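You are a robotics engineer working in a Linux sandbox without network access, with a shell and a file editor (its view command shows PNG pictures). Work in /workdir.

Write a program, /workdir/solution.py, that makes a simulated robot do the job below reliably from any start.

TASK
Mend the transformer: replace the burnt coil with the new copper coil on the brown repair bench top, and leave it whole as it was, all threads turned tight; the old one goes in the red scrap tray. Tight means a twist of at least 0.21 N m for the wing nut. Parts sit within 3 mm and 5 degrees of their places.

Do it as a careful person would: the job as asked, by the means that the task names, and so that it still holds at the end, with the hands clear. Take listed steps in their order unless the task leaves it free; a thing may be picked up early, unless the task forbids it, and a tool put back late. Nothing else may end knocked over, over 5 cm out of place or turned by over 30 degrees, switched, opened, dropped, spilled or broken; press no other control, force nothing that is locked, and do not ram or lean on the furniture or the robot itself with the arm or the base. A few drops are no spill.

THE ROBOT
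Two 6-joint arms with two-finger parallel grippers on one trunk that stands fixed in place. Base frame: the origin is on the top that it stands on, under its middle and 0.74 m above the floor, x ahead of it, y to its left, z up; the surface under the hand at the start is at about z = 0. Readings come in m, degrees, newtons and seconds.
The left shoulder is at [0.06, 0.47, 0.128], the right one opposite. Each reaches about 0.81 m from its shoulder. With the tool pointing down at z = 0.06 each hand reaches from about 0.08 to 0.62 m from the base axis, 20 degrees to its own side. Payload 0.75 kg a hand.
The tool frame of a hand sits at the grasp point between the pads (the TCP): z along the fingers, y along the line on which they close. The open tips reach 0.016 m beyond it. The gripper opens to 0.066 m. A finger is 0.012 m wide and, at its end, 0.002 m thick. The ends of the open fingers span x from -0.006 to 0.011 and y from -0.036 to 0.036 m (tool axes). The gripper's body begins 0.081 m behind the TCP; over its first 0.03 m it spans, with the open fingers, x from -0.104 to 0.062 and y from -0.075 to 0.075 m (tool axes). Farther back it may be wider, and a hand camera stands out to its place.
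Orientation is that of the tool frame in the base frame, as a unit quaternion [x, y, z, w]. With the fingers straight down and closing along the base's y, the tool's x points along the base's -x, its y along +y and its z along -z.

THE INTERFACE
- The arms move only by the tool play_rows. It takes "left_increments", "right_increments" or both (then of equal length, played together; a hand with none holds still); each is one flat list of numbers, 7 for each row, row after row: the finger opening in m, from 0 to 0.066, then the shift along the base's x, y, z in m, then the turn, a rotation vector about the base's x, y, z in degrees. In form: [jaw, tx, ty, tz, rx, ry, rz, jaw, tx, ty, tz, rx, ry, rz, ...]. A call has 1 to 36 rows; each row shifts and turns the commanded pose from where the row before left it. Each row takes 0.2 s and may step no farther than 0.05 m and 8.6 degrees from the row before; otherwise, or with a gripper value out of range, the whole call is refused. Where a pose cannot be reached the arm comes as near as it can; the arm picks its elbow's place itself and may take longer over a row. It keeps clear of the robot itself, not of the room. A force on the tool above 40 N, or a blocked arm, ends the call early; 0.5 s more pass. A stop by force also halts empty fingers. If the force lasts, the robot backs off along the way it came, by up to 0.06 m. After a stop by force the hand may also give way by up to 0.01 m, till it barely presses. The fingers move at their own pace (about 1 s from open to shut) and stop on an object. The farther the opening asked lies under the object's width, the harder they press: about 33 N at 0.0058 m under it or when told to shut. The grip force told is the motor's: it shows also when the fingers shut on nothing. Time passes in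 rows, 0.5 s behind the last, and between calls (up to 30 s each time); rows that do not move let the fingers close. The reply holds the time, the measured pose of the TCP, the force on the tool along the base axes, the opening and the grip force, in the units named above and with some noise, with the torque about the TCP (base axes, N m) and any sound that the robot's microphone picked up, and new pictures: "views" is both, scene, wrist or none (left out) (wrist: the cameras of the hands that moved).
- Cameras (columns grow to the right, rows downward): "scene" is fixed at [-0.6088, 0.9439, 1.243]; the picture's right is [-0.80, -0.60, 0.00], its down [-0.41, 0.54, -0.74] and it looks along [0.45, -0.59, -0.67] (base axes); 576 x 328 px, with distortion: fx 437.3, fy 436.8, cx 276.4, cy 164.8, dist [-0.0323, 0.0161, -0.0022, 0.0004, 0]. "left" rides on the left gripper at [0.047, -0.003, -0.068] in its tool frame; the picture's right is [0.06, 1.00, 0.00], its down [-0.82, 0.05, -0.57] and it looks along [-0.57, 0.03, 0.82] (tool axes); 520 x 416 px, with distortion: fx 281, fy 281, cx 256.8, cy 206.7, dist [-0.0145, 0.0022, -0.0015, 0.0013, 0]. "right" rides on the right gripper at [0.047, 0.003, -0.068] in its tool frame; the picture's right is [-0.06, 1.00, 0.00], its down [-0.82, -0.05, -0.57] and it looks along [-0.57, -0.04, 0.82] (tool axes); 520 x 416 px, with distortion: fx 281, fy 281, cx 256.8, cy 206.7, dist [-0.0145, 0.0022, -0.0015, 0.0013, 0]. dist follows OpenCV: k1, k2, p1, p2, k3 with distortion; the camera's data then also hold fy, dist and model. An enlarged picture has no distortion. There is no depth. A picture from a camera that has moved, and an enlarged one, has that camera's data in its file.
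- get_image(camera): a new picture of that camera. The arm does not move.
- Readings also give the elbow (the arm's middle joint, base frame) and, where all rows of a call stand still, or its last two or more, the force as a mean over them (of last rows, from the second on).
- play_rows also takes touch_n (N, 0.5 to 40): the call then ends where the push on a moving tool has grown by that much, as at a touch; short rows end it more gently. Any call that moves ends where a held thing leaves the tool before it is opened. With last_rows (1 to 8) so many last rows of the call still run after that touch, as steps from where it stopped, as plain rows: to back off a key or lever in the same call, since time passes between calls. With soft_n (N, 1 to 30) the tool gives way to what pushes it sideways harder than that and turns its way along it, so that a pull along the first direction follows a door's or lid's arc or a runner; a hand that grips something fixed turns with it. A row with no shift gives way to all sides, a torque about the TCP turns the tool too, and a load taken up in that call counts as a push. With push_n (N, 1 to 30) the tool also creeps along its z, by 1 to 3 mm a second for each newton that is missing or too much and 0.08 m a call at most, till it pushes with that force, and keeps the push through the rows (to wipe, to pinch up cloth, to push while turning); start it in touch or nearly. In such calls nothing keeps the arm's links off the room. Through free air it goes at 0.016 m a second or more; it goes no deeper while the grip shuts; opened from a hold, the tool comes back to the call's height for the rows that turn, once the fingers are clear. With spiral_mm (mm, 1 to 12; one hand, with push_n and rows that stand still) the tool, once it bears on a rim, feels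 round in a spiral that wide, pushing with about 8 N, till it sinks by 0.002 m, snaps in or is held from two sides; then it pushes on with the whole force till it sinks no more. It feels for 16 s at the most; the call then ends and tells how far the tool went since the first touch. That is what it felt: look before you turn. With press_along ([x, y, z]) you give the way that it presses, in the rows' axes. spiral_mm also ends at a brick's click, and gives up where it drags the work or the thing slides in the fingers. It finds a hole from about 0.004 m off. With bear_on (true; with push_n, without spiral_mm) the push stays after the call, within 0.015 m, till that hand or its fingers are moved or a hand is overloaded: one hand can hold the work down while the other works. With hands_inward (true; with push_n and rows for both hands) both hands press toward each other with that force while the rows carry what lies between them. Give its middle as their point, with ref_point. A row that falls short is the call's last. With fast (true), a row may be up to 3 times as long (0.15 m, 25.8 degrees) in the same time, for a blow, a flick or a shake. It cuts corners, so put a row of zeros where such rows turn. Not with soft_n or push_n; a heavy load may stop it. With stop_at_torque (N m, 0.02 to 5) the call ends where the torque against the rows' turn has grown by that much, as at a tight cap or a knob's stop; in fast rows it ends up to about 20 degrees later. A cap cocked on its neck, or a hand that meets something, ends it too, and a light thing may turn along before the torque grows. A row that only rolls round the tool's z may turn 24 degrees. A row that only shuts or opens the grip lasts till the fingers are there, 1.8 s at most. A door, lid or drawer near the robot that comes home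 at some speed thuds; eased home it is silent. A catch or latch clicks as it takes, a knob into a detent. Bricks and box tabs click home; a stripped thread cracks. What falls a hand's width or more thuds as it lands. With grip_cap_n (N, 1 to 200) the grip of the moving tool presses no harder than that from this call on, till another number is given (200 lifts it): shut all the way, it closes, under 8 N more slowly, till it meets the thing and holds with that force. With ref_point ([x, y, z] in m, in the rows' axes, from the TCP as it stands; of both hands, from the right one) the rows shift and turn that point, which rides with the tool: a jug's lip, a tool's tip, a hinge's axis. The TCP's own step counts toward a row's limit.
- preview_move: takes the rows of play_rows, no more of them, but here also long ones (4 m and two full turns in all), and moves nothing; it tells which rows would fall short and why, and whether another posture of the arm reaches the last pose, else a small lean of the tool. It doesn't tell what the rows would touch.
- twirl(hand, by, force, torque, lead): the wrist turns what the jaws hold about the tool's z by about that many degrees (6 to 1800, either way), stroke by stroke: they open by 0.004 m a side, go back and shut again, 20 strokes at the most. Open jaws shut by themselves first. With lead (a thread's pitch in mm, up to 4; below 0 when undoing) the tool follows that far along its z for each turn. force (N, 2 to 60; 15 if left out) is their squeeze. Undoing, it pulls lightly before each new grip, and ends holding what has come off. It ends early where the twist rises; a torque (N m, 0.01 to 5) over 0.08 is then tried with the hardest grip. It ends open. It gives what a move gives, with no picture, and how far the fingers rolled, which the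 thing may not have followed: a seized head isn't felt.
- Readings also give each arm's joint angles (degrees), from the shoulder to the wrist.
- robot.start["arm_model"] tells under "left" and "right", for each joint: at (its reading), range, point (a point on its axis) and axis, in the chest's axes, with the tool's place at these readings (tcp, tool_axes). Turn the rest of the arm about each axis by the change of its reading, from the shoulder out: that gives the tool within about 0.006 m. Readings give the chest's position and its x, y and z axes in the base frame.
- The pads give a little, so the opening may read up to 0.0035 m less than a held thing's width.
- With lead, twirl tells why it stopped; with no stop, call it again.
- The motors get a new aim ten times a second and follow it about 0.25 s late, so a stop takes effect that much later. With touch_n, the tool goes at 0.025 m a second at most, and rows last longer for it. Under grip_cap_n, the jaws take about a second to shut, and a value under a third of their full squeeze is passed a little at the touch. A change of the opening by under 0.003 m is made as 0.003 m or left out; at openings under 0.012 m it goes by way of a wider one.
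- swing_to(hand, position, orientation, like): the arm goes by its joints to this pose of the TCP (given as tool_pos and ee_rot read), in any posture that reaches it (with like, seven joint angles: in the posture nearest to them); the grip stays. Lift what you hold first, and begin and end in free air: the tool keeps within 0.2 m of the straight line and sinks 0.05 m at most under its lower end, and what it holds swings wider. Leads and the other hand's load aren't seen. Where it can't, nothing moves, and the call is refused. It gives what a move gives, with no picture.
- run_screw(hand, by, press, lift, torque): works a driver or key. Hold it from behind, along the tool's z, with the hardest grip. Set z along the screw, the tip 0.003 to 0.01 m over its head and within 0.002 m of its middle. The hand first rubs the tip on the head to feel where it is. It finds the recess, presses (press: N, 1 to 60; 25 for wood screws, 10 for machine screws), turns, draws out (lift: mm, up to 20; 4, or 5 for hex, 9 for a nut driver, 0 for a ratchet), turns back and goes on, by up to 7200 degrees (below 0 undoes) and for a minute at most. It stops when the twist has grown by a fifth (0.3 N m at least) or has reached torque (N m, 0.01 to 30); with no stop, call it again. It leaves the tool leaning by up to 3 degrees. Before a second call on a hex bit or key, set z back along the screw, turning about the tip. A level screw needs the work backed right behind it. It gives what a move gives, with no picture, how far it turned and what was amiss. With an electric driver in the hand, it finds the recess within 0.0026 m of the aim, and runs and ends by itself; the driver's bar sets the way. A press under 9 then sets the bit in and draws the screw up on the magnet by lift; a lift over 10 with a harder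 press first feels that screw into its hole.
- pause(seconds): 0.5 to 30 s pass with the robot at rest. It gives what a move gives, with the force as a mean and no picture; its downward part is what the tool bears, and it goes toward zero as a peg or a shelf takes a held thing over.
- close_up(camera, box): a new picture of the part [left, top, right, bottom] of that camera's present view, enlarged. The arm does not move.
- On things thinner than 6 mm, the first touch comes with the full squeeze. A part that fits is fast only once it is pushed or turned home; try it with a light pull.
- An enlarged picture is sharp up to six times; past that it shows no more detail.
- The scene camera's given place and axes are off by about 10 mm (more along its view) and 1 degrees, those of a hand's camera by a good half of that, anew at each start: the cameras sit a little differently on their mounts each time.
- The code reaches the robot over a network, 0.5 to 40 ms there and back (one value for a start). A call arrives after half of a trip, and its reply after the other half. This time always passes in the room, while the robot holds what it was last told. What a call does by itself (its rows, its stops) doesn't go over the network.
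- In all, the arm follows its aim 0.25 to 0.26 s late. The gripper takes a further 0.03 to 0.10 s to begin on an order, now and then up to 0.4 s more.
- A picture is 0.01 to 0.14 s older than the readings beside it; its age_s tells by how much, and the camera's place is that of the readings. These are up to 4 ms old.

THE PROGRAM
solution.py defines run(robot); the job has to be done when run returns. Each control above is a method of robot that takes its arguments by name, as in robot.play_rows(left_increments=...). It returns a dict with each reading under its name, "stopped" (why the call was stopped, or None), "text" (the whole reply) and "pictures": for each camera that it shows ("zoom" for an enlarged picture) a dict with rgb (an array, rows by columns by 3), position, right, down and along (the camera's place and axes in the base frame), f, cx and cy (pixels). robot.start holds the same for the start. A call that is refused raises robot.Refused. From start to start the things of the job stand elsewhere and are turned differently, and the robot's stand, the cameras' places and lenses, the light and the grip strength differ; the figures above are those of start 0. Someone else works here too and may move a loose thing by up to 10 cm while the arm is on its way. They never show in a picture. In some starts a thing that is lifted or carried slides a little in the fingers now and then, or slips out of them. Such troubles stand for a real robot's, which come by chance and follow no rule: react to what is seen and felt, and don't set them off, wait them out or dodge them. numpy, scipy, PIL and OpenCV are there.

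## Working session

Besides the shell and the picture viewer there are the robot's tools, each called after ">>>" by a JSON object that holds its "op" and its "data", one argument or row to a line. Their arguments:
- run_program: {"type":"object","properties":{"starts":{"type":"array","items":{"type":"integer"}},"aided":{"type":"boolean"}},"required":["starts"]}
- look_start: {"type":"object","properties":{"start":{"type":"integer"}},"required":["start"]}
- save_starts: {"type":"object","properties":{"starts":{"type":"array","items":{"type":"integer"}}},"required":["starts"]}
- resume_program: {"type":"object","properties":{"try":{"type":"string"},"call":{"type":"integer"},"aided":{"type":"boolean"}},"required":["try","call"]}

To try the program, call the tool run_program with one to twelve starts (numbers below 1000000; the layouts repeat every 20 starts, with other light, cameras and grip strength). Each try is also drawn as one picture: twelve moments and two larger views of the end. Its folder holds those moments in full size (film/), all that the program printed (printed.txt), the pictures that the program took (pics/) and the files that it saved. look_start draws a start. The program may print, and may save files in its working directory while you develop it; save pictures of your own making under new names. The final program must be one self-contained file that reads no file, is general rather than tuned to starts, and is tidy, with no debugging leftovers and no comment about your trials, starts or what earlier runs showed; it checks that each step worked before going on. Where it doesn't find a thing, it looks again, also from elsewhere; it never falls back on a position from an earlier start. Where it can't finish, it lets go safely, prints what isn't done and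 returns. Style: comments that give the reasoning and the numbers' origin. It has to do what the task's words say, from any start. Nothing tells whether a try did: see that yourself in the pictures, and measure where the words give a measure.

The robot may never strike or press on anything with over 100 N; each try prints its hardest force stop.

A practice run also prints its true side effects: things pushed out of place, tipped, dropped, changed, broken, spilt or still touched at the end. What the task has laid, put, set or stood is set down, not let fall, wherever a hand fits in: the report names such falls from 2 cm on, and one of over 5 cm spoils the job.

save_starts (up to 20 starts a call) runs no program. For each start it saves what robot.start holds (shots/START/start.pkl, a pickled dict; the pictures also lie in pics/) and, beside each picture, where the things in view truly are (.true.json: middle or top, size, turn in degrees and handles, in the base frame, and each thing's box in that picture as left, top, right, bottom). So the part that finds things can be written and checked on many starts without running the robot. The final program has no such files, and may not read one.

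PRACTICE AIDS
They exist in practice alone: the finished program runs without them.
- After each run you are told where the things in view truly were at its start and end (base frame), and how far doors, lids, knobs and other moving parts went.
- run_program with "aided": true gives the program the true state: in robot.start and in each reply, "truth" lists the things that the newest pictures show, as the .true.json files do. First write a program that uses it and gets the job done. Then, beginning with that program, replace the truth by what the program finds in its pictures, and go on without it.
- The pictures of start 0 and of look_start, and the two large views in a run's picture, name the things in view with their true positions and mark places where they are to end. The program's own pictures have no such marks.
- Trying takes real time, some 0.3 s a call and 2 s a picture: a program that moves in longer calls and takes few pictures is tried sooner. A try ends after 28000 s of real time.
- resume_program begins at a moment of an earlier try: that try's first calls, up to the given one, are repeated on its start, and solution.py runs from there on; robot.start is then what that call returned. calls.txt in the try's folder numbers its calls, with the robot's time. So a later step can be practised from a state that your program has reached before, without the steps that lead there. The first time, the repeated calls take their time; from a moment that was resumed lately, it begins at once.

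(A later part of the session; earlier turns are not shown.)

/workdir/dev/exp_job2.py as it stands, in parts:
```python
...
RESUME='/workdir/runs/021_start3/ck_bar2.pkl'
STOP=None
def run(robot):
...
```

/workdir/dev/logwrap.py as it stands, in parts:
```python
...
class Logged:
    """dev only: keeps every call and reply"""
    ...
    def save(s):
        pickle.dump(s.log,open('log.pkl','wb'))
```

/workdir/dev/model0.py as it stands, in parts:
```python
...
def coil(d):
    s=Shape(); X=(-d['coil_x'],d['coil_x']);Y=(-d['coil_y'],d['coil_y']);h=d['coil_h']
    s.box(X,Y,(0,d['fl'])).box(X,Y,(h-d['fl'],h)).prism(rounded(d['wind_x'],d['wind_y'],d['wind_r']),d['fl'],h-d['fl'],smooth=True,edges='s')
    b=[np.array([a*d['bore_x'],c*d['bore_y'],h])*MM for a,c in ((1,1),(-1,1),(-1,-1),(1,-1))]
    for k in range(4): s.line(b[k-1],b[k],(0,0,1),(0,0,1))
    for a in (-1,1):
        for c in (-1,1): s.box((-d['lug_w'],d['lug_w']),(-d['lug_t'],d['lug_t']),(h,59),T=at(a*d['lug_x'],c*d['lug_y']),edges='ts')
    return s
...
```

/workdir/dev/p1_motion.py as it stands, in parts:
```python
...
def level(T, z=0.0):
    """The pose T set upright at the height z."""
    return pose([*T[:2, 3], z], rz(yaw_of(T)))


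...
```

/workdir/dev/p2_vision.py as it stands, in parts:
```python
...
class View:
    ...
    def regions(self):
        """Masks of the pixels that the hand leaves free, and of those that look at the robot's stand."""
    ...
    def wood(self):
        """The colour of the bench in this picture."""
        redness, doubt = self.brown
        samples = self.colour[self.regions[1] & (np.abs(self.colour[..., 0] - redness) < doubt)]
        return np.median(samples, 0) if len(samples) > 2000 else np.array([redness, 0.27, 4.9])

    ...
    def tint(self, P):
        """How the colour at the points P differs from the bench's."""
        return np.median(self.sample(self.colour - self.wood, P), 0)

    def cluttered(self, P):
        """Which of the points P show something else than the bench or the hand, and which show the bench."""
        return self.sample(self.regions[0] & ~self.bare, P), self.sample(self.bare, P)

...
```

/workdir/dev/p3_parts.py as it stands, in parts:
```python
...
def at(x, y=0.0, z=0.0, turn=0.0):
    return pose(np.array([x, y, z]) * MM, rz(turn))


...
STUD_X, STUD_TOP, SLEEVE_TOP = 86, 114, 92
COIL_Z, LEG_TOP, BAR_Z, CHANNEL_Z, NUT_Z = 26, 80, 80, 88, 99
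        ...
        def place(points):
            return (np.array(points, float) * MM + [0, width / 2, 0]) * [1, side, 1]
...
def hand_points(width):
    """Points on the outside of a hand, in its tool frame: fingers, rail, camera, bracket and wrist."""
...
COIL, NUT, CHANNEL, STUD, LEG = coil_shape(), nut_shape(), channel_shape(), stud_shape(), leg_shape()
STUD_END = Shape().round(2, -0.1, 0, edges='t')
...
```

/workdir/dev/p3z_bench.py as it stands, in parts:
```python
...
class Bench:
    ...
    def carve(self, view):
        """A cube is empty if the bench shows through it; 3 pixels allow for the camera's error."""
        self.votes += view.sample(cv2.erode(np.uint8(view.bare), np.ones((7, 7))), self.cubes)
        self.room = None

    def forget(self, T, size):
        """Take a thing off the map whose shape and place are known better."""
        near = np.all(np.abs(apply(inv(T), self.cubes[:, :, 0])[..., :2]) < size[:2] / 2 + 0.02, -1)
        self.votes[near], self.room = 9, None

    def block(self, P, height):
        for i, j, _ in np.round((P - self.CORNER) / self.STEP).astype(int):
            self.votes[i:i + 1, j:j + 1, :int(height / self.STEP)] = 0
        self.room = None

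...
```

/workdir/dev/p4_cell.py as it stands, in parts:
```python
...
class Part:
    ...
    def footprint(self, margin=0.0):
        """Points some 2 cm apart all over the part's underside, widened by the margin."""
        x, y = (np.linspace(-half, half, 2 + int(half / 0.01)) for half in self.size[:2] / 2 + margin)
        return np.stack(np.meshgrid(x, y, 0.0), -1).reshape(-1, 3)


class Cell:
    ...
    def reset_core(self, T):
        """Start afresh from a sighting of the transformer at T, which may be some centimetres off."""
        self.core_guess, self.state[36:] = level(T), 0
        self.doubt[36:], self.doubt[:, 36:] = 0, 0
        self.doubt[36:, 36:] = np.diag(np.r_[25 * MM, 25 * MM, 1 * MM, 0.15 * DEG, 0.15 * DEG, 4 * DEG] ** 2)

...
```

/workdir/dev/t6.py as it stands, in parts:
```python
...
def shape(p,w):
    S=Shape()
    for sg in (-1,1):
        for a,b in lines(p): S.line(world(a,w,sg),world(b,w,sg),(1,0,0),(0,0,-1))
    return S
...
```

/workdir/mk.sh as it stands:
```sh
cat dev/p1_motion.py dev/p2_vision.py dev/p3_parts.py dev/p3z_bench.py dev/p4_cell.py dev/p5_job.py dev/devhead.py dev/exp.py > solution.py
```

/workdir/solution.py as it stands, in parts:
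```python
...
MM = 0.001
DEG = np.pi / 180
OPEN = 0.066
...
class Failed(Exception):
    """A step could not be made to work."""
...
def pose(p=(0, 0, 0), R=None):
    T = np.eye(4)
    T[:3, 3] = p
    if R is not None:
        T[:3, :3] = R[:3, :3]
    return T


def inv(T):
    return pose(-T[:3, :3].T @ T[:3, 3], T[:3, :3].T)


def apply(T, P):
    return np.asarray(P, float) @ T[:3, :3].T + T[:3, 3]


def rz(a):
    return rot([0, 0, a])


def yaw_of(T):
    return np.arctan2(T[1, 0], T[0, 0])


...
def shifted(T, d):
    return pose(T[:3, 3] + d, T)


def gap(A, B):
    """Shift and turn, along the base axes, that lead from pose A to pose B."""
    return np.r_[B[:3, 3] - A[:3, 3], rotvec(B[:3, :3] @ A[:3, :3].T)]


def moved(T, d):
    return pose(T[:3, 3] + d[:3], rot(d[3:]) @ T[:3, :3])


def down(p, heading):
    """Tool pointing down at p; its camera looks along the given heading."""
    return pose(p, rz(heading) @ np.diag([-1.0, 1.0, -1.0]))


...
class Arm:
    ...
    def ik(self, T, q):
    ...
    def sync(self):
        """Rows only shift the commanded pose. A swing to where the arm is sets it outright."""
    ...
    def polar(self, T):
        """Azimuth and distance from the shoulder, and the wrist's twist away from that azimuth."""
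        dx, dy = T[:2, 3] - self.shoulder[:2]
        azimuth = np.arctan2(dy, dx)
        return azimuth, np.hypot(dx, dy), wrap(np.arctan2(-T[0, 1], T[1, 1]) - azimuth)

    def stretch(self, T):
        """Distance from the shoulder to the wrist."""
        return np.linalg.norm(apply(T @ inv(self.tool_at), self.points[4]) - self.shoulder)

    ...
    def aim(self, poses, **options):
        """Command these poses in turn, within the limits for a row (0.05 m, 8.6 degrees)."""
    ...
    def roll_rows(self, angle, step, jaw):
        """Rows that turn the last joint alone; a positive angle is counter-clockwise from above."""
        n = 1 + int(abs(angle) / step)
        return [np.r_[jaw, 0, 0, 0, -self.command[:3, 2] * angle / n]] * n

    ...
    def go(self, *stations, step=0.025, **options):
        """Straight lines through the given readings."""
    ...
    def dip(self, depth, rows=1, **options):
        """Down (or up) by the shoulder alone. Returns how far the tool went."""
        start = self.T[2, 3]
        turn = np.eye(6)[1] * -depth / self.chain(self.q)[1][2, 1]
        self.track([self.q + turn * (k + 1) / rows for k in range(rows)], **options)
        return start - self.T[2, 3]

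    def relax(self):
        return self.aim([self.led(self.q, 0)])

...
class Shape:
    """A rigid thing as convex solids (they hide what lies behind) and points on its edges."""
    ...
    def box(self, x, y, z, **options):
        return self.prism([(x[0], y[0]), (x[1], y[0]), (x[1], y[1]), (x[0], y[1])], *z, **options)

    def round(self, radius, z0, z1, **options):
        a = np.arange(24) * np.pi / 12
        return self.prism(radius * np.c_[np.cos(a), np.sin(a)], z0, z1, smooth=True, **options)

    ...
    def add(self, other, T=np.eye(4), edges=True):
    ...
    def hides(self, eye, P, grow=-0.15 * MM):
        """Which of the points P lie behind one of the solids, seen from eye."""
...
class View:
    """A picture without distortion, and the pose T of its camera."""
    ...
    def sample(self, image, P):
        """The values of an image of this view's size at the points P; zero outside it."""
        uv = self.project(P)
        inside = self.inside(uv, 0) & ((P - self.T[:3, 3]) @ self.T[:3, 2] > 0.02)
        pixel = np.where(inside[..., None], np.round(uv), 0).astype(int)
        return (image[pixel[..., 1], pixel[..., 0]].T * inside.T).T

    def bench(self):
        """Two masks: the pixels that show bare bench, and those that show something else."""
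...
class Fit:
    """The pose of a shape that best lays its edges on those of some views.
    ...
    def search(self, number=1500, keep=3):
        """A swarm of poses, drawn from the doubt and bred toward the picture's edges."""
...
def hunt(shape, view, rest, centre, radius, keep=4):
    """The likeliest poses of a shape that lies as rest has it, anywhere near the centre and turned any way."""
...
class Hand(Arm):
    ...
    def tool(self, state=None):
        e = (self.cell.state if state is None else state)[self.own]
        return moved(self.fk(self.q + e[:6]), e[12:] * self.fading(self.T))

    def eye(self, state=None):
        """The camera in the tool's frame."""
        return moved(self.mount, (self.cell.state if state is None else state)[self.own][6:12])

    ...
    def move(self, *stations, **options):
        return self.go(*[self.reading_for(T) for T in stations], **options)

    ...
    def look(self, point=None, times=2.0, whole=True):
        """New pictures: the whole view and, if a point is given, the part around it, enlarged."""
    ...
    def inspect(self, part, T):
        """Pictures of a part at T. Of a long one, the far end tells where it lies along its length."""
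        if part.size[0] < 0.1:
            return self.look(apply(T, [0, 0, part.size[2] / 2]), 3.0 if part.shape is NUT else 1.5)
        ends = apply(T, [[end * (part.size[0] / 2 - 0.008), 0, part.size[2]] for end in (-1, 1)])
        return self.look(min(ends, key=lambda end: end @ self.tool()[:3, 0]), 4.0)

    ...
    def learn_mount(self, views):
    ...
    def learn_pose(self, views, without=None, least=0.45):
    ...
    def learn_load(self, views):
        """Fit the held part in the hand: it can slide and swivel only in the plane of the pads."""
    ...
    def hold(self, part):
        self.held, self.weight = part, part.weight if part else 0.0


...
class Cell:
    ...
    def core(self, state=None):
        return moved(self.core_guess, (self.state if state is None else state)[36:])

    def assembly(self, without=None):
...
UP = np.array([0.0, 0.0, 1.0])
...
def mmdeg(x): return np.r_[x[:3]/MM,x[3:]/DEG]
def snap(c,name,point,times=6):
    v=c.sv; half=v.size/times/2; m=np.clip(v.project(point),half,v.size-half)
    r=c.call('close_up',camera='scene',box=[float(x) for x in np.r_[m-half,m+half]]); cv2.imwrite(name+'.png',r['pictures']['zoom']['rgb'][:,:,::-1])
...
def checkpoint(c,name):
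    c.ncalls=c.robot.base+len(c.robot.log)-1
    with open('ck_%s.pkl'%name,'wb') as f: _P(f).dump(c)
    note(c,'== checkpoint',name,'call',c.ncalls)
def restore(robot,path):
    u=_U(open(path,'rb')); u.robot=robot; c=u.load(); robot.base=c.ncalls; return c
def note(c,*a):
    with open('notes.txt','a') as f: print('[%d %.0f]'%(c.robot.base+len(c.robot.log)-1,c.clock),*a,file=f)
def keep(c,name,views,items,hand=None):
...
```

```bash
cd /workdir && cat > dev/p5_job.py <<'EOF'


# ---------------------------------------------------------------- planning

PITCH = 1 * MM
SAFE = 0.135


class Slipped(Exception):
    """A hand no longer holds its part as it did."""


class Missing(Exception):
    """A part is not where it was."""


class Lost(Exception):
    """The transformer is not where it was."""


def excess(x):
    return np.maximum(x, 0) ** 2


class Planner(Cell):
    def where(self, part):
        return part.T if part.fitted is None else self.core() @ part.fitted

    def clearance(self, P, without=None):
        """How far the points P are from everything on the bench but the given part."""
        boxes = [(self.where(part), part.size + UP * 7 * MM * (part.shape is COIL)) for part in self.parts
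                 if part is not without and self.where(part) is not None]
        if self.core_guess is not None:
            boxes += [(self.core() @ at(x), np.array(size) * MM) for x, size in (
                (0, (200, 84, 4.5)), (0, (160, 49, COIL_Z)), (0, (132, 28, LEG_TOP)),
                (-STUD_X, (10, 10, STUD_TOP)), (STUD_X, (10, 10, STUD_TOP)))]
        room = self.bench.clearance(P)
        for T, size in boxes:
            out = np.abs(apply(inv(T), P) - UP * size[2] / 2) - size / 2
            room = np.minimum(room, np.linalg.norm(np.maximum(out, 0), axis=-1) + np.minimum(out.max(-1), 0))
        return room

    def crowding(self, poses, points, want, without=None):
        """A cost for each pose: 1 where the points riding on it lack 1 cm of the wanted room, 4 for 2 cm."""
        poses = np.array(poses)
        P = points @ poses[:, :3, :3].transpose(0, 2, 1) + poses[:, None, :3, 3]
        return excess((want - self.clearance(P, without).min(1)) / 0.01)

    @staticmethod
    def strain(hand, T):
        """A cost for a stretched or folded arm and a twisted wrist, once the tool is lifted from T."""
        _, radius, twist = hand.polar(T)
        return excess(np.array([(hand.stretch(pose([*T[:2, 3], 0.19], T)) - 0.555) / 0.02, (0.22 - radius) / 0.05,
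                                (abs(twist) - 70 * DEG) / (50 * DEG), (abs(twist) - 150 * DEG) / (3 * DEG)])).sum()

    def easiest(self, hand, part, T, grip):
        """Every part looks the same after half a turn: the cost and the twist of the better way round."""
        tools = [T @ pose(R=rz(turn)) @ grip for turn in (0, np.pi)]
        costs = self.crowding(tools, hand_points(part.opening), 0.02, part)
        return min((cost + self.strain(hand, S), hand.polar(S)[2]) for cost, S in zip(costs, tools))

    @staticmethod
    def facing(hand, T, relative, twist):
        """T or T after half a turn, whichever gives the wrist more nearly this twist."""
        return min((T @ pose(R=rz(turn)) for turn in (0, np.pi)), key=lambda S: abs(hand.polar(S @ relative)[2] - twist))

    def grip_pose(self, hand, part, twist, lean=0.0):
        grip = part.grip(lean)
        return self.facing(hand, self.where(part), grip, twist) @ grip

    def plan_grip(self, part, goal):
        """The cost, hand, twist and lean of the grip that best takes a part from where it is to the goal."""
        options = []
        for hand in self.hands:
            for lean in np.arange(-20, 21, 5) * DEG if part.shape is COIL else [0.0]:
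                cost, twist = self.easiest(hand, part, self.where(part), part.grip(lean))
                cost += (lean / (12 * DEG)) ** 2
                if goal is not None:
                    cost += self.easiest(hand, part, goal, part.grip(lean))[0]
                options.append((cost, hand, twist, lean))
        return min(options, key=lambda option: option[0])

    def parking(self, hand, part, grip):
        """The cost and the pose of the best free place on the bench where this hand can lay the part."""
        spots, costs = [], []
        for azimuth in np.arange(-95, 96, 4) * DEG - hand.sign * np.pi / 2:
            for radius in np.arange(0.22, 0.47, 0.02):
                p = [*(hand.shoulder[:2] + radius * np.array([np.cos(azimuth), np.sin(azimuth)])), 0]
                # The nearer the transformer, the better the hand knows its own place.
                far = np.linalg.norm(self.core()[:3, 3] - p) / 0.4 + excess((0.28 - radius) / 0.1)
                for twist in np.arange(-75, 76, 25) * DEG:
                    spots.append(pose(p, rz(azimuth + twist)))
                    costs.append(far + 0.3 * twist ** 2)
        costs += self.crowding(spots, part.footprint(), 0.045, part)
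        costs += self.crowding(spots, apply(grip, hand_points(part.opening)), 0.035, part)
        return costs.min(), spots[costs.argmin()]

    def fly(self, hand, T, height):
        """Bring the tool to T, no lower on the way than the height, and higher where things stand in it."""
        points = hand_points(max(hand.width, hand.jaw))
        if hand.held:
            points = np.vstack([points, apply(hand.held.in_hand, hand.held.footprint())])

        def cost(route):
            poses = [moved(A, gap(A, B) * s) for A, B in zip(route[1:-2], route[2:-1])
                     for s in np.linspace(0, 1, 2 + int(np.linalg.norm(gap(A, B)[:3]) / 0.03))] + route[1:2]
            return self.crowding(poses, points, 0.02).max() + max(S[2, 3] for S in route) / 0.1

        for _ in range(3):
            routes = [hand.route(T, height + extra) for extra in np.arange(0, max(0.37 - height, 0.01), 0.03)]
            route = min(routes, key=cost)
            note(self, ' fly %s top %.3f cost %.1f' % (hand.side, max(S[2, 3] for S in route), cost(route) - max(S[2, 3] for S in route) / 0.1))  #dev
            stopped = hand.move(*route[1:])
            if hand.held:
                self.check_grip(hand)
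            if not stopped:
                return
            note(self, 'STOPPED', stopped)  #dev
            height = max(height, hand.tool()[2, 3]) + 0.05
        raise Failed('the way of the %s hand is blocked' % hand.side)

    def check_grip(self, hand):
        if abs(hand.width - hand.held.size[1] + 2 * MM) > 4 * MM or hand.squeeze < 10:
            note(self, 'GRIP', hand.width, hand.squeeze)  #dev
            raise Slipped(hand)

    def rest(self, hand):
        T = down([0.14, hand.sign * 0.28, 0.24], -hand.sign * 75 * DEG)
        if np.linalg.norm(gap(hand.tool(), T)[:3]) > 0.075:
            self.fly(hand, T, 0.2)

    def use(self, hand):
        """Only one hand works at a time; the other waits on its own side."""
        for other in self.hands:
            if other is not hand:
                self.rest(other)


# ---------------------------------------------------------------- looking

class Scout(Planner):
    def sketch(self):
        """The transformer's main outlines, enough for a first search."""
        s = Shape().box((-100, 100), (-42, 42), (0, 4.5), edges='t')
        if self.channel.fitted is not None:
            return s.box((-80, 80), (-26, 26), (4.5, 78), edges='').box((-100, 100), (-17.5, 17.5), (88, 99), edges='t')
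        return s.box((-78, 78), (-26, 26), (4.5, 78), edges='t')

    def find_core(self):
        """Look from both sides until two pictures agree on it, which the leaflet's drawings cannot make them do."""
        sightings = []
        for x, turn in ((0.16, 88), (0.22, 110), (0.1, 65), (0.28, 85), (0.05, 95), (0.16, 40)):
            fresh = []
            for hand in self.hands:
                self.fly(hand, down([x, hand.sign * 0.26, 0.31 + 0.045 * bool(hand.held)], -hand.sign * turn * DEG), 0.31)
                view = hand.look()[0]
                hand.brown = hand.brown or (view.wood[0], 0.05)
                spread = np.r_[8 * MM, 8 * MM, 15 * MM, 4 * DEG, 4 * DEG, 5 * DEG]
                fits = [Fit(self.assembly(), [view], T, spread, apply(T, UP * 0.06)).search() for T in hunt(self.sketch(), view)]
                fit = max(fits, key=lambda f: f.match, default=None)
                note(self, 'sighting', hand.side, [(round(f.match, 2), f.T[:2, 3].round(3).tolist()) for f in fits])  #dev
                keep(self, 'sight', [view], [(self.assembly(), fit.T)] if fit else [])  #dev
                if fit and fit.match > 0.52:
                    fresh.append((fit, hand, view))
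                    sightings.append(fit)
            for fit, _, _ in sorted(fresh, key=lambda sighting: -sighting[0].match):
                if sum(np.linalg.norm(gap(fit.T, other.T)[:2]) < 0.06 for other in sightings) >= 2:
                    before = at(0, turn=-np.pi / 2) if self.core_guess is None else self.core()
                    self.reset_core(fit.T @ at(0, turn=np.pi * (fit.T[:3, 0] @ before[:3, 0] < 0)))
                    for _, hand, view in sorted(fresh, key=lambda sighting: -sighting[0].match):
                        g = hand.learn_pose([view], least=0.55)
                        note(self, 'learnt', g.match, mmdeg(g.x), mmdeg(gap(np.eye(4), self.core())))  #dev
                    return
        raise Failed('the transformer is nowhere to be seen')

    def calibrate(self, hand):
        """Three views of the transformer teach the hand its errors. Returns them."""
        self.use(hand)
        end = np.sign(apply(inv(self.core()), hand.shoulder)[0])
        heading, mounted, good = hand.polar(self.core() @ at(end * 136))[0], False, []
        for x, z, twist in ((136, 200, 0), (86, 170, 80), (86, 170, -80), (110, 190, 40), (110, 190, -40)):
            hand.move(*hand.route(down(apply(self.core(), at(end * x, 0, z)[:3, 3]), heading + twist * DEG), z * MM)[1:])
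            views = hand.look()
            if not mounted:
                for side in (-1, 1):
                    views += hand.look(apply(hand.tool(), [0, side * 0.04, 0]), 2, whole=False)
                f = hand.learn_mount(views)
                mounted = f.good
                note(self, 'mount', f.match, mmdeg(f.x))  #dev
            g = hand.learn_pose(views[:1], least=0.5)
            note(self, 'pose', g.match, mmdeg(g.x))  #dev
            keep(self, 'cal', views[:1], [(self.assembly(), self.core())])  #dev
            if g.good:
                good.append(views[0])
            elif not good:
                break
            if mounted and len(good) >= 3:
                return good
        raise Lost()

    def scan(self, hand):
        """Views of the hand's half of the bench, from above everything on it."""
        self.use(hand)
        z = 0.31 + 0.045 * bool(hand.held)
        for x, y, twists in ((0.31, 0.2, (90, 135)), (0.17, 0.25, (135, 45, -45, -135)), (-0.1, 0.25, (-135, -45, 45, 135))):
            p = [x, hand.sign * y, z]
            for twist in twists:
                self.fly(hand, down(p, hand.polar(pose(p))[0] - hand.sign * twist * DEG), z)
                yield hand.look()[0]

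    def circle(self, hand, T):
        """Views all round the place T, from as low as there is room for the hand to turn."""
        self.use(hand)
        azimuth, radius, _ = hand.polar(T)
        p = hand.shoulder[:2] + np.clip(radius, 0.24, 0.46) * np.array([np.cos(azimuth), np.sin(azimuth)])
        for twist in np.array([0, 115, -115]) * DEG:
            poses = [down([*p, z], azimuth + twist) for z in (0.2, 0.23, 0.26, 0.29, 0.32)]
            self.fly(hand, poses[self.crowding(poses, hand_points(OPEN), 0.02).argmin()], 0.2)
            yield hand.look()[0]

    def spot(self, part, view):
        """The best fit of a loose part anywhere in the view, if there is a credible one."""
        fits = []
        for T in hunt(part.shape, view, keep=3):
            fit = Fit(part.shape, [view], T, np.r_[6 * MM, 6 * MM, 4 * MM, 1.5 * DEG, 1.5 * DEG, 8 * DEG]).search(600, 2)
            if fit.match < part.least + 0.17 or fit.count < 20:
                continue
            # A drawing has no bench round it, and a thing that is known already is not the one sought.
            ring = part.footprint(0.012)
            ring = ring[np.any(np.abs(ring[:, :2]) > part.size[:2] / 2 + 0.011, 1)]
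            other, bare = view.cluttered(apply(fit.T, ring[~part.shape.hides(apply(inv(fit.T), view.T[:3, 3]), ring)]))
            taken = any(known is not part and known.shape is part.shape and self.where(known) is not None
                        and np.linalg.norm(gap(self.where(known), fit.T)[:2]) < 0.02 for known in self.parts)
            coloured = True
            if part is self.tray:
                coloured = view.tint(apply(fit.T, 0.5 * part.footprint()))[0] > 0.2
            elif part is self.new:
                _, yellow, bright = view.tint(apply(fit.T, FLANGE))
                coloured = bright > 0.1 and yellow < 0.1
            note(self, '   spot', part.name, '%.2f n%d' % (fit.match, fit.count), fit.T[:3, 3], bare.sum(), other.sum(), taken, coloured)  #dev
            if bare.sum() > 0.7 * other.sum() and coloured and not taken:
                fits.append(fit)
        return max(fits, key=lambda f: f.match, default=None)

    def survey(self):
        """Map the bench, tell the burnt coil by its dark flange, and find the tray and the new coil."""
        views, shades = [], []
        for hand in self.hands:
            close = self.calibrate(hand)
            for view in close:
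                strips = [apply(self.where(coil), FLANGE[np.abs(FLANGE[:, 1]) > 0.02]) for coil in self.coils]
                strips = [P[view.sample(view.regions[0], P) & ~Shape().add(CHANNEL, self.where(self.channel)).hides(view.T[:3, 3], P)]
                          for P in strips]
                shades.append([view.tint(P)[2] if len(P) else np.nan for P in strips])
            views += close[:1] + list(self.scan(hand))
        shades = np.ma.median(np.ma.masked_invalid(shades), 0).filled(np.inf)
        self.burnt = self.coils[shades.argmin()]
        self.burnt.name, self.new.seat = 'burnt coil', self.burnt.seat
        note(self, 'shades', shades)  #dev
        for view in views:
            self.bench.carve(view)
        self.bench.forget(self.core(), np.array([0.2, 0.084]))
        for part in (self.tray, self.new):
            fit = max(filter(None, (self.spot(part, view) for view in views)), key=lambda f: f.match, default=None)
            if fit:
                part.T = level(fit.T)
            else:
                self.locate(part, self.core())
            self.bench.forget(part.T, part.size)
            note(self, 'found', part.name, mmdeg(gap(np.eye(4), part.T)))  #dev

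    def locate(self, part, near):
        """Find a part again: first round the place where it was, then all over the bench."""
        hand, other = sorted(self.hands, key=lambda hand: hand.polar(near)[1])
        part.T = part.fitted = None
        for views in (self.circle(hand, near), self.scan(hand), self.scan(other)):
            for view in views:
                fit = self.spot(part, view)
                keep(self, 'locate', [view], [(part.shape, fit.T)] if fit else [])  #dev
                if fit:
                    part.T = level(fit.T)
                    note(self, 'LOCATED', part.name, mmdeg(gap(np.eye(4), part.T)), 'was', mmdeg(gap(np.eye(4), near)))  #dev
                    return
        raise Failed('the %s is nowhere to be seen' % part.name)

    def see_core(self, hand, views, without=None):
        fit = hand.learn_pose(views, without)
        note(self, '   core %.2f n%d' % (fit.match, fit.count), mmdeg(fit.x))  #dev
        if not fit.good and fit.count >= 40:
            keep(self, 'badcore', views, [(self.assembly(), self.core())])  #dev
            raise Lost()

    def see(self, hand, part):
        """Look at a part where it is thought to be and correct its pose."""
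        views = hand.inspect(part, self.where(part))
        if part.fitted is None:
            spread = np.r_[7 * MM, 7 * MM, 4 * MM, 1.2 * DEG, 1.2 * DEG, 6 * DEG]
        else:
            self.see_core(hand, views, without=part)
            spread = np.r_[1 * MM, 1 * MM, 1.5 * MM, 0.5 * DEG, 0.5 * DEG, 1 * DEG]
            for view in views:
                view.cover = Shape().add(view.cover).add(self.assembly(without=part), self.core(), edges=False)
        turns = [0]
        if part.shape is NUT:
            # A nut need not have followed the fingers.
            views, spread[5], turns = views[1:], 10 * DEG, [0, 25, -25, 50, -50, 75, -75]
        fits = []
        for turn in turns:
            fits.append(Fit(part.shape, views, self.where(part) @ at(0, turn=turn * DEG), spread).search())
            if fits[-1].match > 0.55:
                break
        fit = max(fits, key=lambda f: f.match)
        note(self, '   see %s %.2f n%d (%d)' % (part.name, fit.match, fit.count, len(fits)), mmdeg(fit.x), *([] if part.fitted is None else ['off seat', mmdeg(gap(part.seat, inv(self.core()) @ fit.T))]))  #dev
        keep(self, 'see', views, [(part.shape, fit.T)] + ([] if part.fitted is None else [(self.assembly(part), self.core())]))  #dev
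        if fit.match < part.least:
            raise Missing(part)
        if part.fitted is None:
            part.T = fit.T
        elif part.shape is NUT:
            part.fitted = pose([*part.seat[:2, 3], self.gauge(views, fit.T)], rz(yaw_of(inv(self.core()) @ fit.T)))
        else:
            part.fitted = inv(self.core()) @ fit.T

    def gauge(self, views, T):
        """The height of a nut seen at T, from how far the stud's end stands out of it."""
        height = (inv(self.core()) @ T)[2, 3]
        for view in views:
            view.cover = Shape().add(NUT, T)
        axes = np.kron(np.eye(2), T[:3, :3])
        spread = np.r_[0.05 * MM, 0.05 * MM, 1.2 * MM, [0.01 * DEG] * 3]
        end = Fit(STUD_END, views, T @ pose(UP * (STUD_TOP * MM - height)), axes * spread ** 2 @ axes.T).search()
        note(self, '   gauge %.2f n%d %.2f' % (end.match, end.count, 15.13 - (inv(T) @ end.T)[2, 3] / MM))  #dev
        return (STUD_TOP + 0.13) * MM - (inv(T) @ end.T)[2, 3] if end.match > 0.4 else height

    def see_load(self, hand, core=False):
        self.check_grip(hand)
        part = hand.held
        views = hand.inspect(part, hand.tool() @ part.in_hand)
        fit = hand.learn_load(views)
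        note(self, '   load %.2f n%d' % (fit.match, fit.count), mmdeg(fit.x), 'in hand', mmdeg(gap(part.grip(), inv(part.in_hand))))  #dev
        keep(self, 'load', views, [(self.assembly(), self.core())], hand)  #dev
        if not fit.good:
            raise Slipped(hand)
        if core:
            self.see_core(hand, views)
        return views[0]


# ---------------------------------------------------------------- the job

class Job(Scout):
    def take(self, hand, part, twist, lean=0.0):
        self.use(hand)
        hand.jaw = part.opening
        above = part.size[2] - part.tips + 0.012
        self.fly(hand, shifted(self.grip_pose(hand, part, twist, lean), UP * (above + 0.025)), SAFE + 0.03)
        self.see(hand, part)
        hand.place(shifted(self.grip_pose(hand, part, twist, lean), UP * above), tol=1.5 * MM, tol_z=3 * MM, tilt=1.5 * DEG, yaw=1.5 * DEG)
        self.see(hand, part)
        n = hand.place(self.grip_pose(hand, part, twist, lean), tol=0.9 * MM, tol_z=1.3 * MM)
        hand.grip(part.size[1] - 8 * MM)
        note(self, 'gripped', part.name, n, hand.width, hand.squeeze, mmdeg(gap(self.grip_pose(hand, part, twist, lean), hand.tool())))  #dev
        self.lift(hand, part)

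    def lift(self, hand, part):
        """Raise the part in the jaws straight up until it is clear of everything."""
        T = self.facing(hand, self.where(part), part.grip(), hand.polar(hand.tool())[2])
        rise = 0.03 if part.fitted is None else part.entry + 0.012 - T[2, 3]
        part.in_hand = inv(hand.tool()) @ T
        part.fitted, part.T, part.moved = None, None, True
        hand.hold(part)
        self.check_grip(hand)
        start = hand.tool()  #dev
        stopped = hand.move(shifted(hand.tool(), UP * rise), step=0.006)
        note(self, 'lifted', stopped, mmdeg(gap(start, hand.tool())), 'F', hand.force)  #dev
        self.see_load(hand)

    def carry(self, hand, T):
        """Bring the held part to T, its foot higher than the studs on the way."""
        goal = T @ inv(hand.held.in_hand)
        self.fly(hand, goal, SAFE + goal[2, 3] - T[2, 3])

    def press(self, hand):
        """Lower the held part until it rests. Returns its height then."""
        for _ in range(6):
            height = (hand.tool() @ hand.held.in_hand)[2, 3]
            went = hand.dip(8 * MM, rows=3)
            note(self, '   dip from %.1f went %.1f' % (height / MM, went / MM), hand.force)  #dev
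            if went < 2.5 * MM:
                break
        self.check_grip(hand)
        return height - went

    def let_go(self, hand):
        part = hand.held
        hand.hold(None)
        hand.relax()
        hand.grip(part.opening)
        hand.move(shifted(hand.tool(), UP * (part.size[2] - part.tips + 0.015)), step=0.008)

    def set_down(self, hand, T):
        part = hand.held
        self.carry(hand, shifted(T, UP * 0.04))
        self.see_load(hand)
        hand.place(shifted(T, UP * 0.008) @ inv(part.in_hand), tol=4 * MM, tol_z=3 * MM, yaw=3 * DEG)
        self.press(hand)
        part.T = hand.tool() @ part.in_hand
        self.let_go(hand)
        self.see(hand, part)

    def park(self, hand):
        """Lay the held part on a place that is seen to be free just before."""
        part = hand.held
        for _ in range(4):
            cost, T = self.parking(hand, part, inv(part.in_hand))
            note(self, 'parking', part.name, '%.1f' % cost, mmdeg(gap(np.eye(4), T)))  #dev
            self.carry(hand, shifted(T, UP * SAFE))
            P = apply(T, part.footprint(0.015))
            other, bare = self.see_load(hand).cluttered(P)
            note(self, '   free?', other.sum(), bare.sum(), len(P))  #dev
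            if other.sum() <= 0.15 * bare.sum():
                break
            self.bench.block(P[other], 0.07)
        self.set_down(hand, T)

    # ------------------------------------------------------------ fitting

    def fit_on(self, hand):
        """Set the held part on its seat; it stays in the jaws."""
        part = hand.held
        long = part.size[0] > 0.1
        twist = np.pi / 2 if part.shape is NUT else self.easiest(hand, part, self.core() @ part.seat, inv(part.in_hand))[1]
        seat = inv(self.core()) @ self.facing(hand, self.core() @ part.seat, inv(part.in_hand), twist)
        yaw = 0.5 * MM / (part.size[0] / 2)

        def over(z, aside=(0, 0)):
            return self.core() @ pose([seat[0, 3] + aside[0], seat[1, 3] + aside[1], z], seat)

        def bring(z, aside=(0, 0), tol=1 * MM):
            return hand.place(over(z, aside) @ inv(part.in_hand), tol=tol, yaw=yaw, point=part.in_hand[:3, 3])

        # A long part hides the transformer under it, so the hand takes its bearings from beside it.
        high = max(part.entry, STUD_TOP * MM * long) + 0.01
        beside = (0, -0.03 * long * np.sign(self.core()[0, 1]))
        self.carry(hand, over(high, beside))
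        self.see_load(hand, core=True)
        if long:
            bring(high, beside, 2 * MM)
            self.see_load(hand, core=True)
            bring(high)
        for aside in np.array([(0, 0), (0, 0), (1, 0), (-1, 0), (0, 1), (0, -1), (2, 0), (-2, 0)]) * part.play:
            for _ in range(3):
                n = bring(part.entry + 3.5 * MM, aside, 0.35 * MM)
                self.see_load(hand, core=part is not self.channel)
                error = gap(hand.tool() @ part.in_hand, over(part.entry + 3.5 * MM, aside))
                note(self, 'align', n, mmdeg(error))  #dev
                if np.all(np.abs(error) < [0.5 * MM, 0.5 * MM, 2.5 * MM, 1.5 * DEG, 1.5 * DEG, 1.4 * yaw]):
                    break
            before = part.in_hand
            went = hand.dip(11 * MM, rows=4)
            if long:
                self.see_load(hand)
            # Caught at one end, a long part swivels between the pads while its middle goes on down.
            now = inv(self.core()) @ hand.tool() @ part.in_hand
            caught = min(abs(gap(before, part.in_hand)[4]), abs(now[2, 0])) * part.size[0] / 2
            depth = part.entry - now[2, 3] - caught
            note(self, 'entered', aside / MM, went / MM, depth / MM, caught / MM, hand.force)  #dev
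            if depth > 3 * MM:
                break
            hand.dip(-6 * MM)
        else:
            raise Failed('the %s does not go on' % part.name)
        if part.shape is not NUT:
            stopped = hand.move(over(seat[2, 3] + 2 * MM) @ inv(part.in_hand), step=0.005)
            note(self, 'down', stopped, mmdeg(gap(over(seat[2, 3]), hand.tool() @ part.in_hand)), hand.force)  #dev
        height = self.press(hand)
        note(self, 'rests at', height / MM, mmdeg(gap(over(seat[2, 3]), hand.tool() @ part.in_hand)))  #dev
        part.fitted = inv(self.core()) @ over(height if part.shape is NUT else seat[2, 3])

    @staticmethod
    def seated(part):
        if part.fitted is None:
            return False
        off = inv(part.seat) @ part.fitted
        sideways = abs(off[1, 3]) + abs(off[1, 0]) * part.size[0] / 2
        return abs(off[0, 3]) < 2.2 * MM and sideways < 2.2 * MM and abs(off[2, 3]) + abs(off[2, 0]) * part.size[0] / 2 < 3 * MM

    # ------------------------------------------------------------ the nuts

    def go_to_nut(self, nut, twist):
        hand = min(self.hands, key=lambda hand: hand.polar(self.where(nut))[1])
        self.use(hand)
        hand.jaw = nut.opening
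        if np.linalg.norm(gap(hand.tool(), self.where(nut))[:2]) > 0.01:
            self.fly(hand, shifted(self.grip_pose(hand, nut, twist), UP * 0.028), SAFE + 0.02)
        return hand

    def meet(self, hand, nut, twist, hub=False):
        """Look at the nut and stand ready, at its wing tips or across its hub."""
        self.see(hand, nut)
        grip = down(UP * 0.019, np.pi / 2) if hub else nut.grip()
        goal = self.facing(hand, self.where(nut), grip, twist) @ grip
        turn = hand.polar(goal)[2] - hand.polar(hand.tool())[2]
        if abs(turn) > 1 * DEG:
            hand.rows(hand.roll_rows(turn, 23 * DEG, nut.opening))
        n = hand.place(goal, tol=(0.8 if hub else 1.0) * MM, tol_z=(1.0 if hub else 1.5) * MM, tilt=1.5 * DEG, yaw=2.5 * DEG)
        note(self, '   met %.1f' % (turn / DEG), n)  #dev

    def turned(self, nut, turn):
        nut.fitted = pose(UP * PITCH * turn / (2 * np.pi)) @ nut.fitted @ pose(R=rz(turn))

    def stroke(self, hand, nut, way, most=np.inf):
        """Grip the wing tips and turn till the wrist is a quarter turn past its middle (way 1 undoes)."""
        start = hand.polar(hand.tool())[2]
        turn = np.clip(way * np.pi / 2 - start, -most, most)
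        rows = hand.roll_rows(turn, 23 * DEG, 0.025)
        rise = np.r_[0, 0, 0, PITCH * turn / (2 * np.pi) / len(rows), 0, 0, 0]
        stopped = hand.rows([np.r_[0.025, np.zeros(6)]] + [row + rise for row in rows])
        self.turned(nut, hand.polar(hand.tool())[2] - start)
        note(self, 'stroke %.0f' % (turn / DEG), stopped, 'w', hand.width, 'F', hand.force, 'T', hand.torque[2], mmdeg(gap(self.grip_pose(hand, nut, way * np.pi / 2), hand.tool())))  #dev
        return stopped

    def regrip(self, hand, nut, way):
        """Open, roll back and stand ready at the wing tips again."""
        turn = -way * np.pi / 2 - hand.polar(hand.tool())[2]
        hand.rows([np.r_[nut.opening, np.zeros(6)]] + hand.roll_rows(turn, 23 * DEG, nut.opening))
        self.meet(hand, nut, -way * np.pi / 2)

    def wrench(self, nut, way, most, torque=np.inf):
        """Pinch the hub, so that the fingers' flanks drive the wings, and turn. Tells whether the torque was reached."""
        twist = -way * 70 * DEG
        hand = self.go_to_nut(nut, twist)
        self.meet(hand, nut, twist)
        self.meet(hand, nut, twist, hub=True)
        hand.grip(0.004)
        start, felt, stopped = hand.polar(hand.tool())[2], [0.0, 0.0], None
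        end = way * min(way * start + most, 150 * DEG)
        while way * (end - hand.polar(hand.tool())[2]) > 5 * DEG and np.mean(felt[-2:]) < torque and not stopped and len(felt) < 80:
            step = np.clip((torque - felt[-1]) * 30, 3, 15) * DEG
            stopped = hand.rows(hand.roll_rows(way * step, 8 * DEG, 0.004) + [np.r_[0.004, np.zeros(6)]] * 2)
            lead = abs(hand.ik(hand.command, hand.q)[5] - hand.q[5])
            felt.append((abs(hand.torque[2]) + lead * hand.STIFFNESS[5]) / 2)
        note(self, 'wrench %.0f' % ((hand.polar(hand.tool())[2] - start) / DEG), stopped, np.array(felt[2:]), hand.width)  #dev
        self.turned(nut, hand.polar(hand.tool())[2] - start - way * 20 * DEG)
        hand.relax()
        hand.grip(nut.opening)
        return np.mean(felt[-2:]) >= torque

    def unscrew(self, nut):
        """Turn the nut until it comes up with a light pull, and lift it off."""
        if not nut.moved and nut.fitted[2, 3] < nut.seat[2, 3] + 0.3 * MM:
            self.wrench(nut, 1, 130 * DEG)
        hand = self.go_to_nut(nut, -np.pi / 2)
        self.meet(hand, nut, -np.pi / 2)
        for _ in range(30):
            stopped = self.stroke(hand, nut, 1)
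            if not stopped and nut.fitted[2, 3] > nut.seat[2, 3] + 4.5 * MM:
                before = hand.command
                rose = -hand.dip(-7 * MM)
                note(self, '   tug', rose / MM, hand.force)  #dev
                if rose > 3.5 * MM:
                    nut.fitted = pose(UP * rose) @ nut.fitted
                    return self.lift(hand, nut)
                hand.aim([before])
            self.regrip(hand, nut, 1)
        raise Failed('a wing nut does not come off')

    def screw(self, hand, nut):
        """Turn the nut down from where it sits on its stud until it is nearly home."""
        for _ in range(30):
            left = (nut.fitted[2, 3] - nut.seat[2, 3] - 0.1 * MM) / PITCH * 2 * np.pi
            if left < 15 * DEG:
                return
            self.stroke(hand, nut, -1, left)
            self.regrip(hand, nut, -1)
        raise Failed('a wing nut does not go down')

    # ------------------------------------------------------------ the steps

    def holder(self, part):
        return next((hand for hand in self.hands if hand.held is part), None)

    def lay_aside(self, part):
        if part.fitted is not None and part.shape is NUT:
            self.unscrew(part)
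        elif part.fitted is not None:
            options = []
            for hand in self.hands:
                cost, twist = self.easiest(hand, part, self.where(part), part.grip())
                options.append((cost + self.strain(hand, self.grip_pose(hand, part, twist)) * 2 + self.parking(hand, part, part.grip())[0], hand, twist))
            note(self, 'options', [(round(o[0], 1), o[1].side) for o in options])  #dev
            _, hand, twist = min(options, key=lambda option: option[0])
            self.take(hand, part, twist)
        if self.holder(part):
            self.park(self.holder(part))

    def scrap(self, coil):
        if not self.holder(coil):
            if coil.fitted is None and np.all(np.abs((inv(self.tray.T) @ coil.T)[:2, 3]) < self.tray.size[:2] / 2):
                return
            cost, hand, twist, lean = self.plan_grip(coil, shifted(self.tray.T, UP * 0.03))
            note(self, 'plan', cost, hand.side, twist / DEG, lean / DEG)  #dev
            self.take(hand, coil, twist, lean)
        hand = self.holder(coil)

        def in_tray():
            return pose([*self.tray.T[:2, 3], 4 * MM], rz(hand.polar(self.tray.T)[0]))

        self.carry(hand, shifted(in_tray(), UP * 0.17))
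        self.see(hand, self.tray)
        self.set_down(hand, in_tray())

    def install(self, part):
        hand = self.holder(part)
        if hand is None and not (part.shape is NUT and part.fitted is not None):
            cost, hand, twist, lean = self.plan_grip(part, self.core() @ part.seat)
            note(self, 'plan', cost, hand.side, twist / DEG, lean / DEG)  #dev
            self.take(hand, part, twist, lean)
        if hand:
            self.fit_on(hand)
        if part.shape is NUT:
            if hand:
                hand.hold(None)
            else:
                hand = self.go_to_nut(part, np.pi / 2)
                self.meet(hand, part, np.pi / 2)
            return self.screw(hand, part)
        self.let_go(hand)
        self.see(hand, part)
        if not self.seated(part):
            raise Slipped(hand)

    def tighten(self, nut):
        for _ in range(4):
            if self.wrench(nut, -1, 2 * np.pi, 0.48):
                return
        raise Failed('a wing nut does not get tight')

    def recover(self, hand):
        part = hand.held
        if part is None:
            return
        snap(self, 'slip%04d' % len(self.robot.log), hand.tool()[:3, 3], 2)  #dev
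        T = hand.tool() @ part.in_hand
        hand.hold(None)
        hand.jaw = OPEN
        self.locate(part, T)

    def persist(self, step, *arguments):
        """Do a step; after a mishap, find what has got away and go on from there."""
        mishap = None
        for _ in range(8):
            try:
                if isinstance(mishap, Lost):
                    self.find_core()
                elif isinstance(mishap, Missing):
                    self.locate(mishap.args[0], self.where(mishap.args[0]))
                elif isinstance(mishap, Slipped):
                    self.recover(mishap.args[0])
                return step(*arguments)
            except (Lost, Missing, Slipped) as error:
                mishap = error
                note(self, 'MISHAP', type(error).__name__, step.__name__, [getattr(a, 'name', '') for a in error.args])  #dev
        raise Failed('too many mishaps')

    def begin(self):
        for hand in self.hands:
            hand.sync()
            hand.go(shifted(hand.T, [-0.02, 0, 0.04]))
        self.find_core()

    def finish(self):
        for hand in self.hands:
            self.rest(hand)

    def steps(self):
        yield self.begin,
        yield self.survey,
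        for part in (*self.nuts, self.channel, self.bar):
            yield self.lay_aside, part
        yield self.scrap, self.burnt
        for part in (self.new, self.bar, self.channel, *self.nuts):
            yield self.install, part
        for nut in (self.nuts[1], self.nuts[0], self.nuts[1]):
            yield self.tighten, nut
        yield self.finish,
EOF
cat >> dev/p3_parts.py <<'EOF'
FLANGE = np.array([(x, y, 52) for x in (-18, -6, 0, 6, 18) for y in (-22, 0, 22) if (abs(x) > 12) == (y == 0)]) * MM
EOF
cat > dev/exp.py <<'EOF'

RESUME=None
STOP=None
def run(robot):
    import traceback
    robot=Logged(robot)
    if RESUME: c=restore(robot,RESUME)
    else:
        c=Job(robot); c.sv=View(robot.start['pictures']['scene']); c.step=0; c.clock=0; c.sv.__dict__.pop('smooth')
    try:
        for k,step in enumerate(c.steps()):
            if k<c.step: continue
            c.persist(*step); c.step+=1; checkpoint(c,'%02d'%k)
            if k==STOP: break
        print('done',c.step)
    except Exception as e:
        print('step',c.step,repr(e)); note(c,traceback.format_exc())
    finally:
        robot.save()
EOF
sed -i 's/^STOP=None/STOP=1/' dev/exp.py; sh mk.sh; python3 -c "import runpy; runpy.run_path('solution.py')"; df -h /workdir | tail -1; du -sh runs
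```

```text
/dev/vda        252G  2.9G   79G   4% /
1.5G	runs
```

>>> {"op": "run_program", "data": {
  "starts": [19,5,12,4]
}}

```text
start 19: the program ran to its end; ended at 5 s after 4 calls; force stops 0; side effects: none; picture: runs/031_start19/film.png
truly, at the start (base frame, m): copper coil middle [0.105, 0.015, 0.056], turned -90.0 degrees; copper coil middle [0.04, -0.221, 0.03], turned -54.0 degrees; copper coil middle [0.105, -0.095, 0.056], turned -90.0 degrees; laminated bar middle [0.105, -0.04, 0.088], turned -90.0 degrees; clamp channel middle [0.105, -0.04, 0.093], turned -90.0 degrees; wing nut middle [0.105, 0.046, 0.107], turned -90.0 degrees; wing nut middle [0.105, -0.126, 0.107], turned -90.0 degrees; burnt coil middle [0.105, -0.04, 0.056], turned -90.0 degrees; red scrap tray top [0.135, 0.235, 0.004], turned -90.0 degrees; leaflet middle [0.276, -0.168, 0.133], turned -93.0 degrees; red scrap tray middle [0.135, 0.235, 0.015], turned -90.0 degrees; transformer core middle [0.105, -0.04, 0.057], turned -90.0 degrees
truly, at the end (base frame, m): copper coil middle [0.105, 0.015, 0.056], turned -90.0 degrees; copper coil middle [0.04, -0.221, 0.03], turned -54.0 degrees; copper coil middle [0.105, -0.095, 0.056], turned -90.0 degrees; laminated bar middle [0.105, -0.04, 0.088], turned -90.0 degrees; clamp channel middle [0.105, -0.04, 0.093], turned -90.0 degrees; wing nut middle [0.105, 0.046, 0.107], turned -90.0 degrees; wing nut middle [0.105, -0.126, 0.107], turned -90.0 degrees; burnt coil middle [0.105, -0.04, 0.056], turned -90.0 degrees; red scrap tray top [0.135, 0.235, 0.004], turned -90.0 degrees; leaflet middle [0.276, -0.168, 0.133], turned -93.0 degrees; red scrap tray middle [0.135, 0.235, 0.015], turned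 -90.0 degrees; transformer core middle [0.105, -0.04, 0.057], turned -90.0 degrees
step 0 TypeError("'NoneType' object is not subscriptable")

start 5: the program ran to its end; ended at 5 s after 4 calls; force stops 0; side effects: none; picture: runs/031_start5/film.png
truly, at the start (base frame, m): copper coil middle [0.205, 0.065, 0.056], turned -90.0 degrees; copper coil middle [0.317, -0.06, 0.03], turned -166.0 degrees; copper coil middle [0.205, -0.045, 0.056], turned -90.0 degrees; laminated bar middle [0.205, 0.01, 0.088], turned -90.0 degrees; clamp channel middle [0.205, 0.01, 0.093], turned -90.0 degrees; wing nut middle [0.205, 0.096, 0.107], turned -90.0 degrees; wing nut middle [0.205, -0.076, 0.107], turned -90.0 degrees; burnt coil middle [0.205, 0.01, 0.056], turned -90.0 degrees; red scrap tray top [0.235, 0.285, 0.004], turned -90.0 degrees; transformer core middle [0.205, 0.01, 0.057], turned -90.0 degrees; leaflet middle [0.482, -0.03, 0.133], turned -83.0 degrees; red scrap tray middle [0.235, 0.285, 0.015], turned -90.0 degrees
truly, at the end (base frame, m): copper coil middle [0.205, 0.065, 0.056], turned -90.0 degrees; copper coil middle [0.317, -0.06, 0.03], turned -166.0 degrees; copper coil middle [0.205, -0.045, 0.056], turned -90.0 degrees; laminated bar middle [0.205, 0.01, 0.088], turned -90.0 degrees; clamp channel middle [0.205, 0.01, 0.093], turned -90.0 degrees; wing nut middle [0.205, 0.096, 0.107], turned -90.0 degrees; wing nut middle [0.205, -0.076, 0.107], turned -90.0 degrees; burnt coil middle [0.205, 0.01, 0.056], turned -90.0 degrees; red scrap tray top [0.235, 0.285, 0.004], turned -90.0 degrees; transformer core middle [0.205, 0.01, 0.057], turned -90.0 degrees; leaflet middle [0.482, -0.03, 0.133], turned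 -83.0 degrees; red scrap tray middle [0.235, 0.285, 0.015], turned -90.0 degrees
step 0 TypeError("'NoneType' object is not subscriptable")

start 12: the program ran to its end; ended at 5 s after 4 calls; force stops 0; side effects: none; picture: runs/031_start12/film.png
truly, at the start (base frame, m): copper coil middle [0.255, 0.115, 0.056], turned -90.0 degrees; copper coil middle [0.018, -0.11, 0.03], turned 168.0 degrees; copper coil middle [0.255, 0.005, 0.056], turned -90.0 degrees; clamp channel middle [0.255, 0.06, 0.093], turned -90.0 degrees; wing nut middle [0.255, -0.026, 0.107], turned -90.0 degrees; burnt coil middle [0.255, 0.06, 0.056], turned -90.0 degrees; red scrap tray top [0.285, 0.335, 0.004], turned -90.0 degrees; red scrap tray middle [0.285, 0.335, 0.015], turned -90.0 degrees; leaflet middle [0.484, 0.09, 0.133], turned -86.0 degrees; transformer core middle [0.255, 0.06, 0.057], turned -90.0 degrees
truly, at the end (base frame, m): copper coil middle [0.255, 0.115, 0.056], turned -90.0 degrees; copper coil middle [0.018, -0.11, 0.03], turned 168.0 degrees; copper coil middle [0.255, 0.005, 0.056], turned -90.0 degrees; clamp channel middle [0.255, 0.06, 0.093], turned -90.0 degrees; wing nut middle [0.255, -0.026, 0.107], turned -90.0 degrees; burnt coil middle [0.255, 0.06, 0.056], turned -90.0 degrees; red scrap tray top [0.285, 0.335, 0.004], turned -90.0 degrees; red scrap tray middle [0.285, 0.335, 0.015], turned -90.0 degrees; leaflet middle [0.484, 0.09, 0.133], turned -86.0 degrees; transformer core middle [0.255, 0.06, 0.057], turned -90.0 degrees
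step 0 TypeError("'NoneType' object is not subscriptable")

start 4: the program ran to its end; ended at 5 s after 4 calls; force stops 0; side effects: none; picture: runs/031_start4/film.png
truly, at the start (base frame, m): copper coil middle [0.105, -0.035, 0.056], turned -90.0 degrees; copper coil middle [0.122, -0.266, 0.03], turned 55.0 degrees; copper coil middle [0.105, -0.145, 0.056], turned -90.0 degrees; clamp channel middle [0.105, -0.09, 0.093], turned -90.0 degrees; wing nut middle [0.105, -0.004, 0.107], turned -90.0 degrees; wing nut middle [0.105, -0.176, 0.107], turned -90.0 degrees; burnt coil middle [0.105, -0.09, 0.056], turned -90.0 degrees; red scrap tray top [0.135, 0.185, 0.004], turned -90.0 degrees; leaflet middle [0.305, -0.274, 0.133], turned -100.0 degrees; transformer core middle [0.105, -0.09, 0.057], turned -90.0 degrees
truly, at the end (base frame, m): copper coil middle [0.105, -0.035, 0.056], turned -90.0 degrees; copper coil middle [0.122, -0.266, 0.03], turned 55.0 degrees; copper coil middle [0.105, -0.145, 0.056], turned -90.0 degrees; clamp channel middle [0.105, -0.09, 0.093], turned -90.0 degrees; wing nut middle [0.105, -0.004, 0.107], turned -90.0 degrees; wing nut middle [0.105, -0.176, 0.107], turned -90.0 degrees; burnt coil middle [0.105, -0.09, 0.056], turned -90.0 degrees; red scrap tray top [0.135, 0.185, 0.004], turned -90.0 degrees; leaflet middle [0.305, -0.274, 0.133], turned -100.0 degrees; transformer core middle [0.105, -0.09, 0.057], turned -90.0 degrees
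step 0 TypeError("'NoneType' object is not subscriptable")
```

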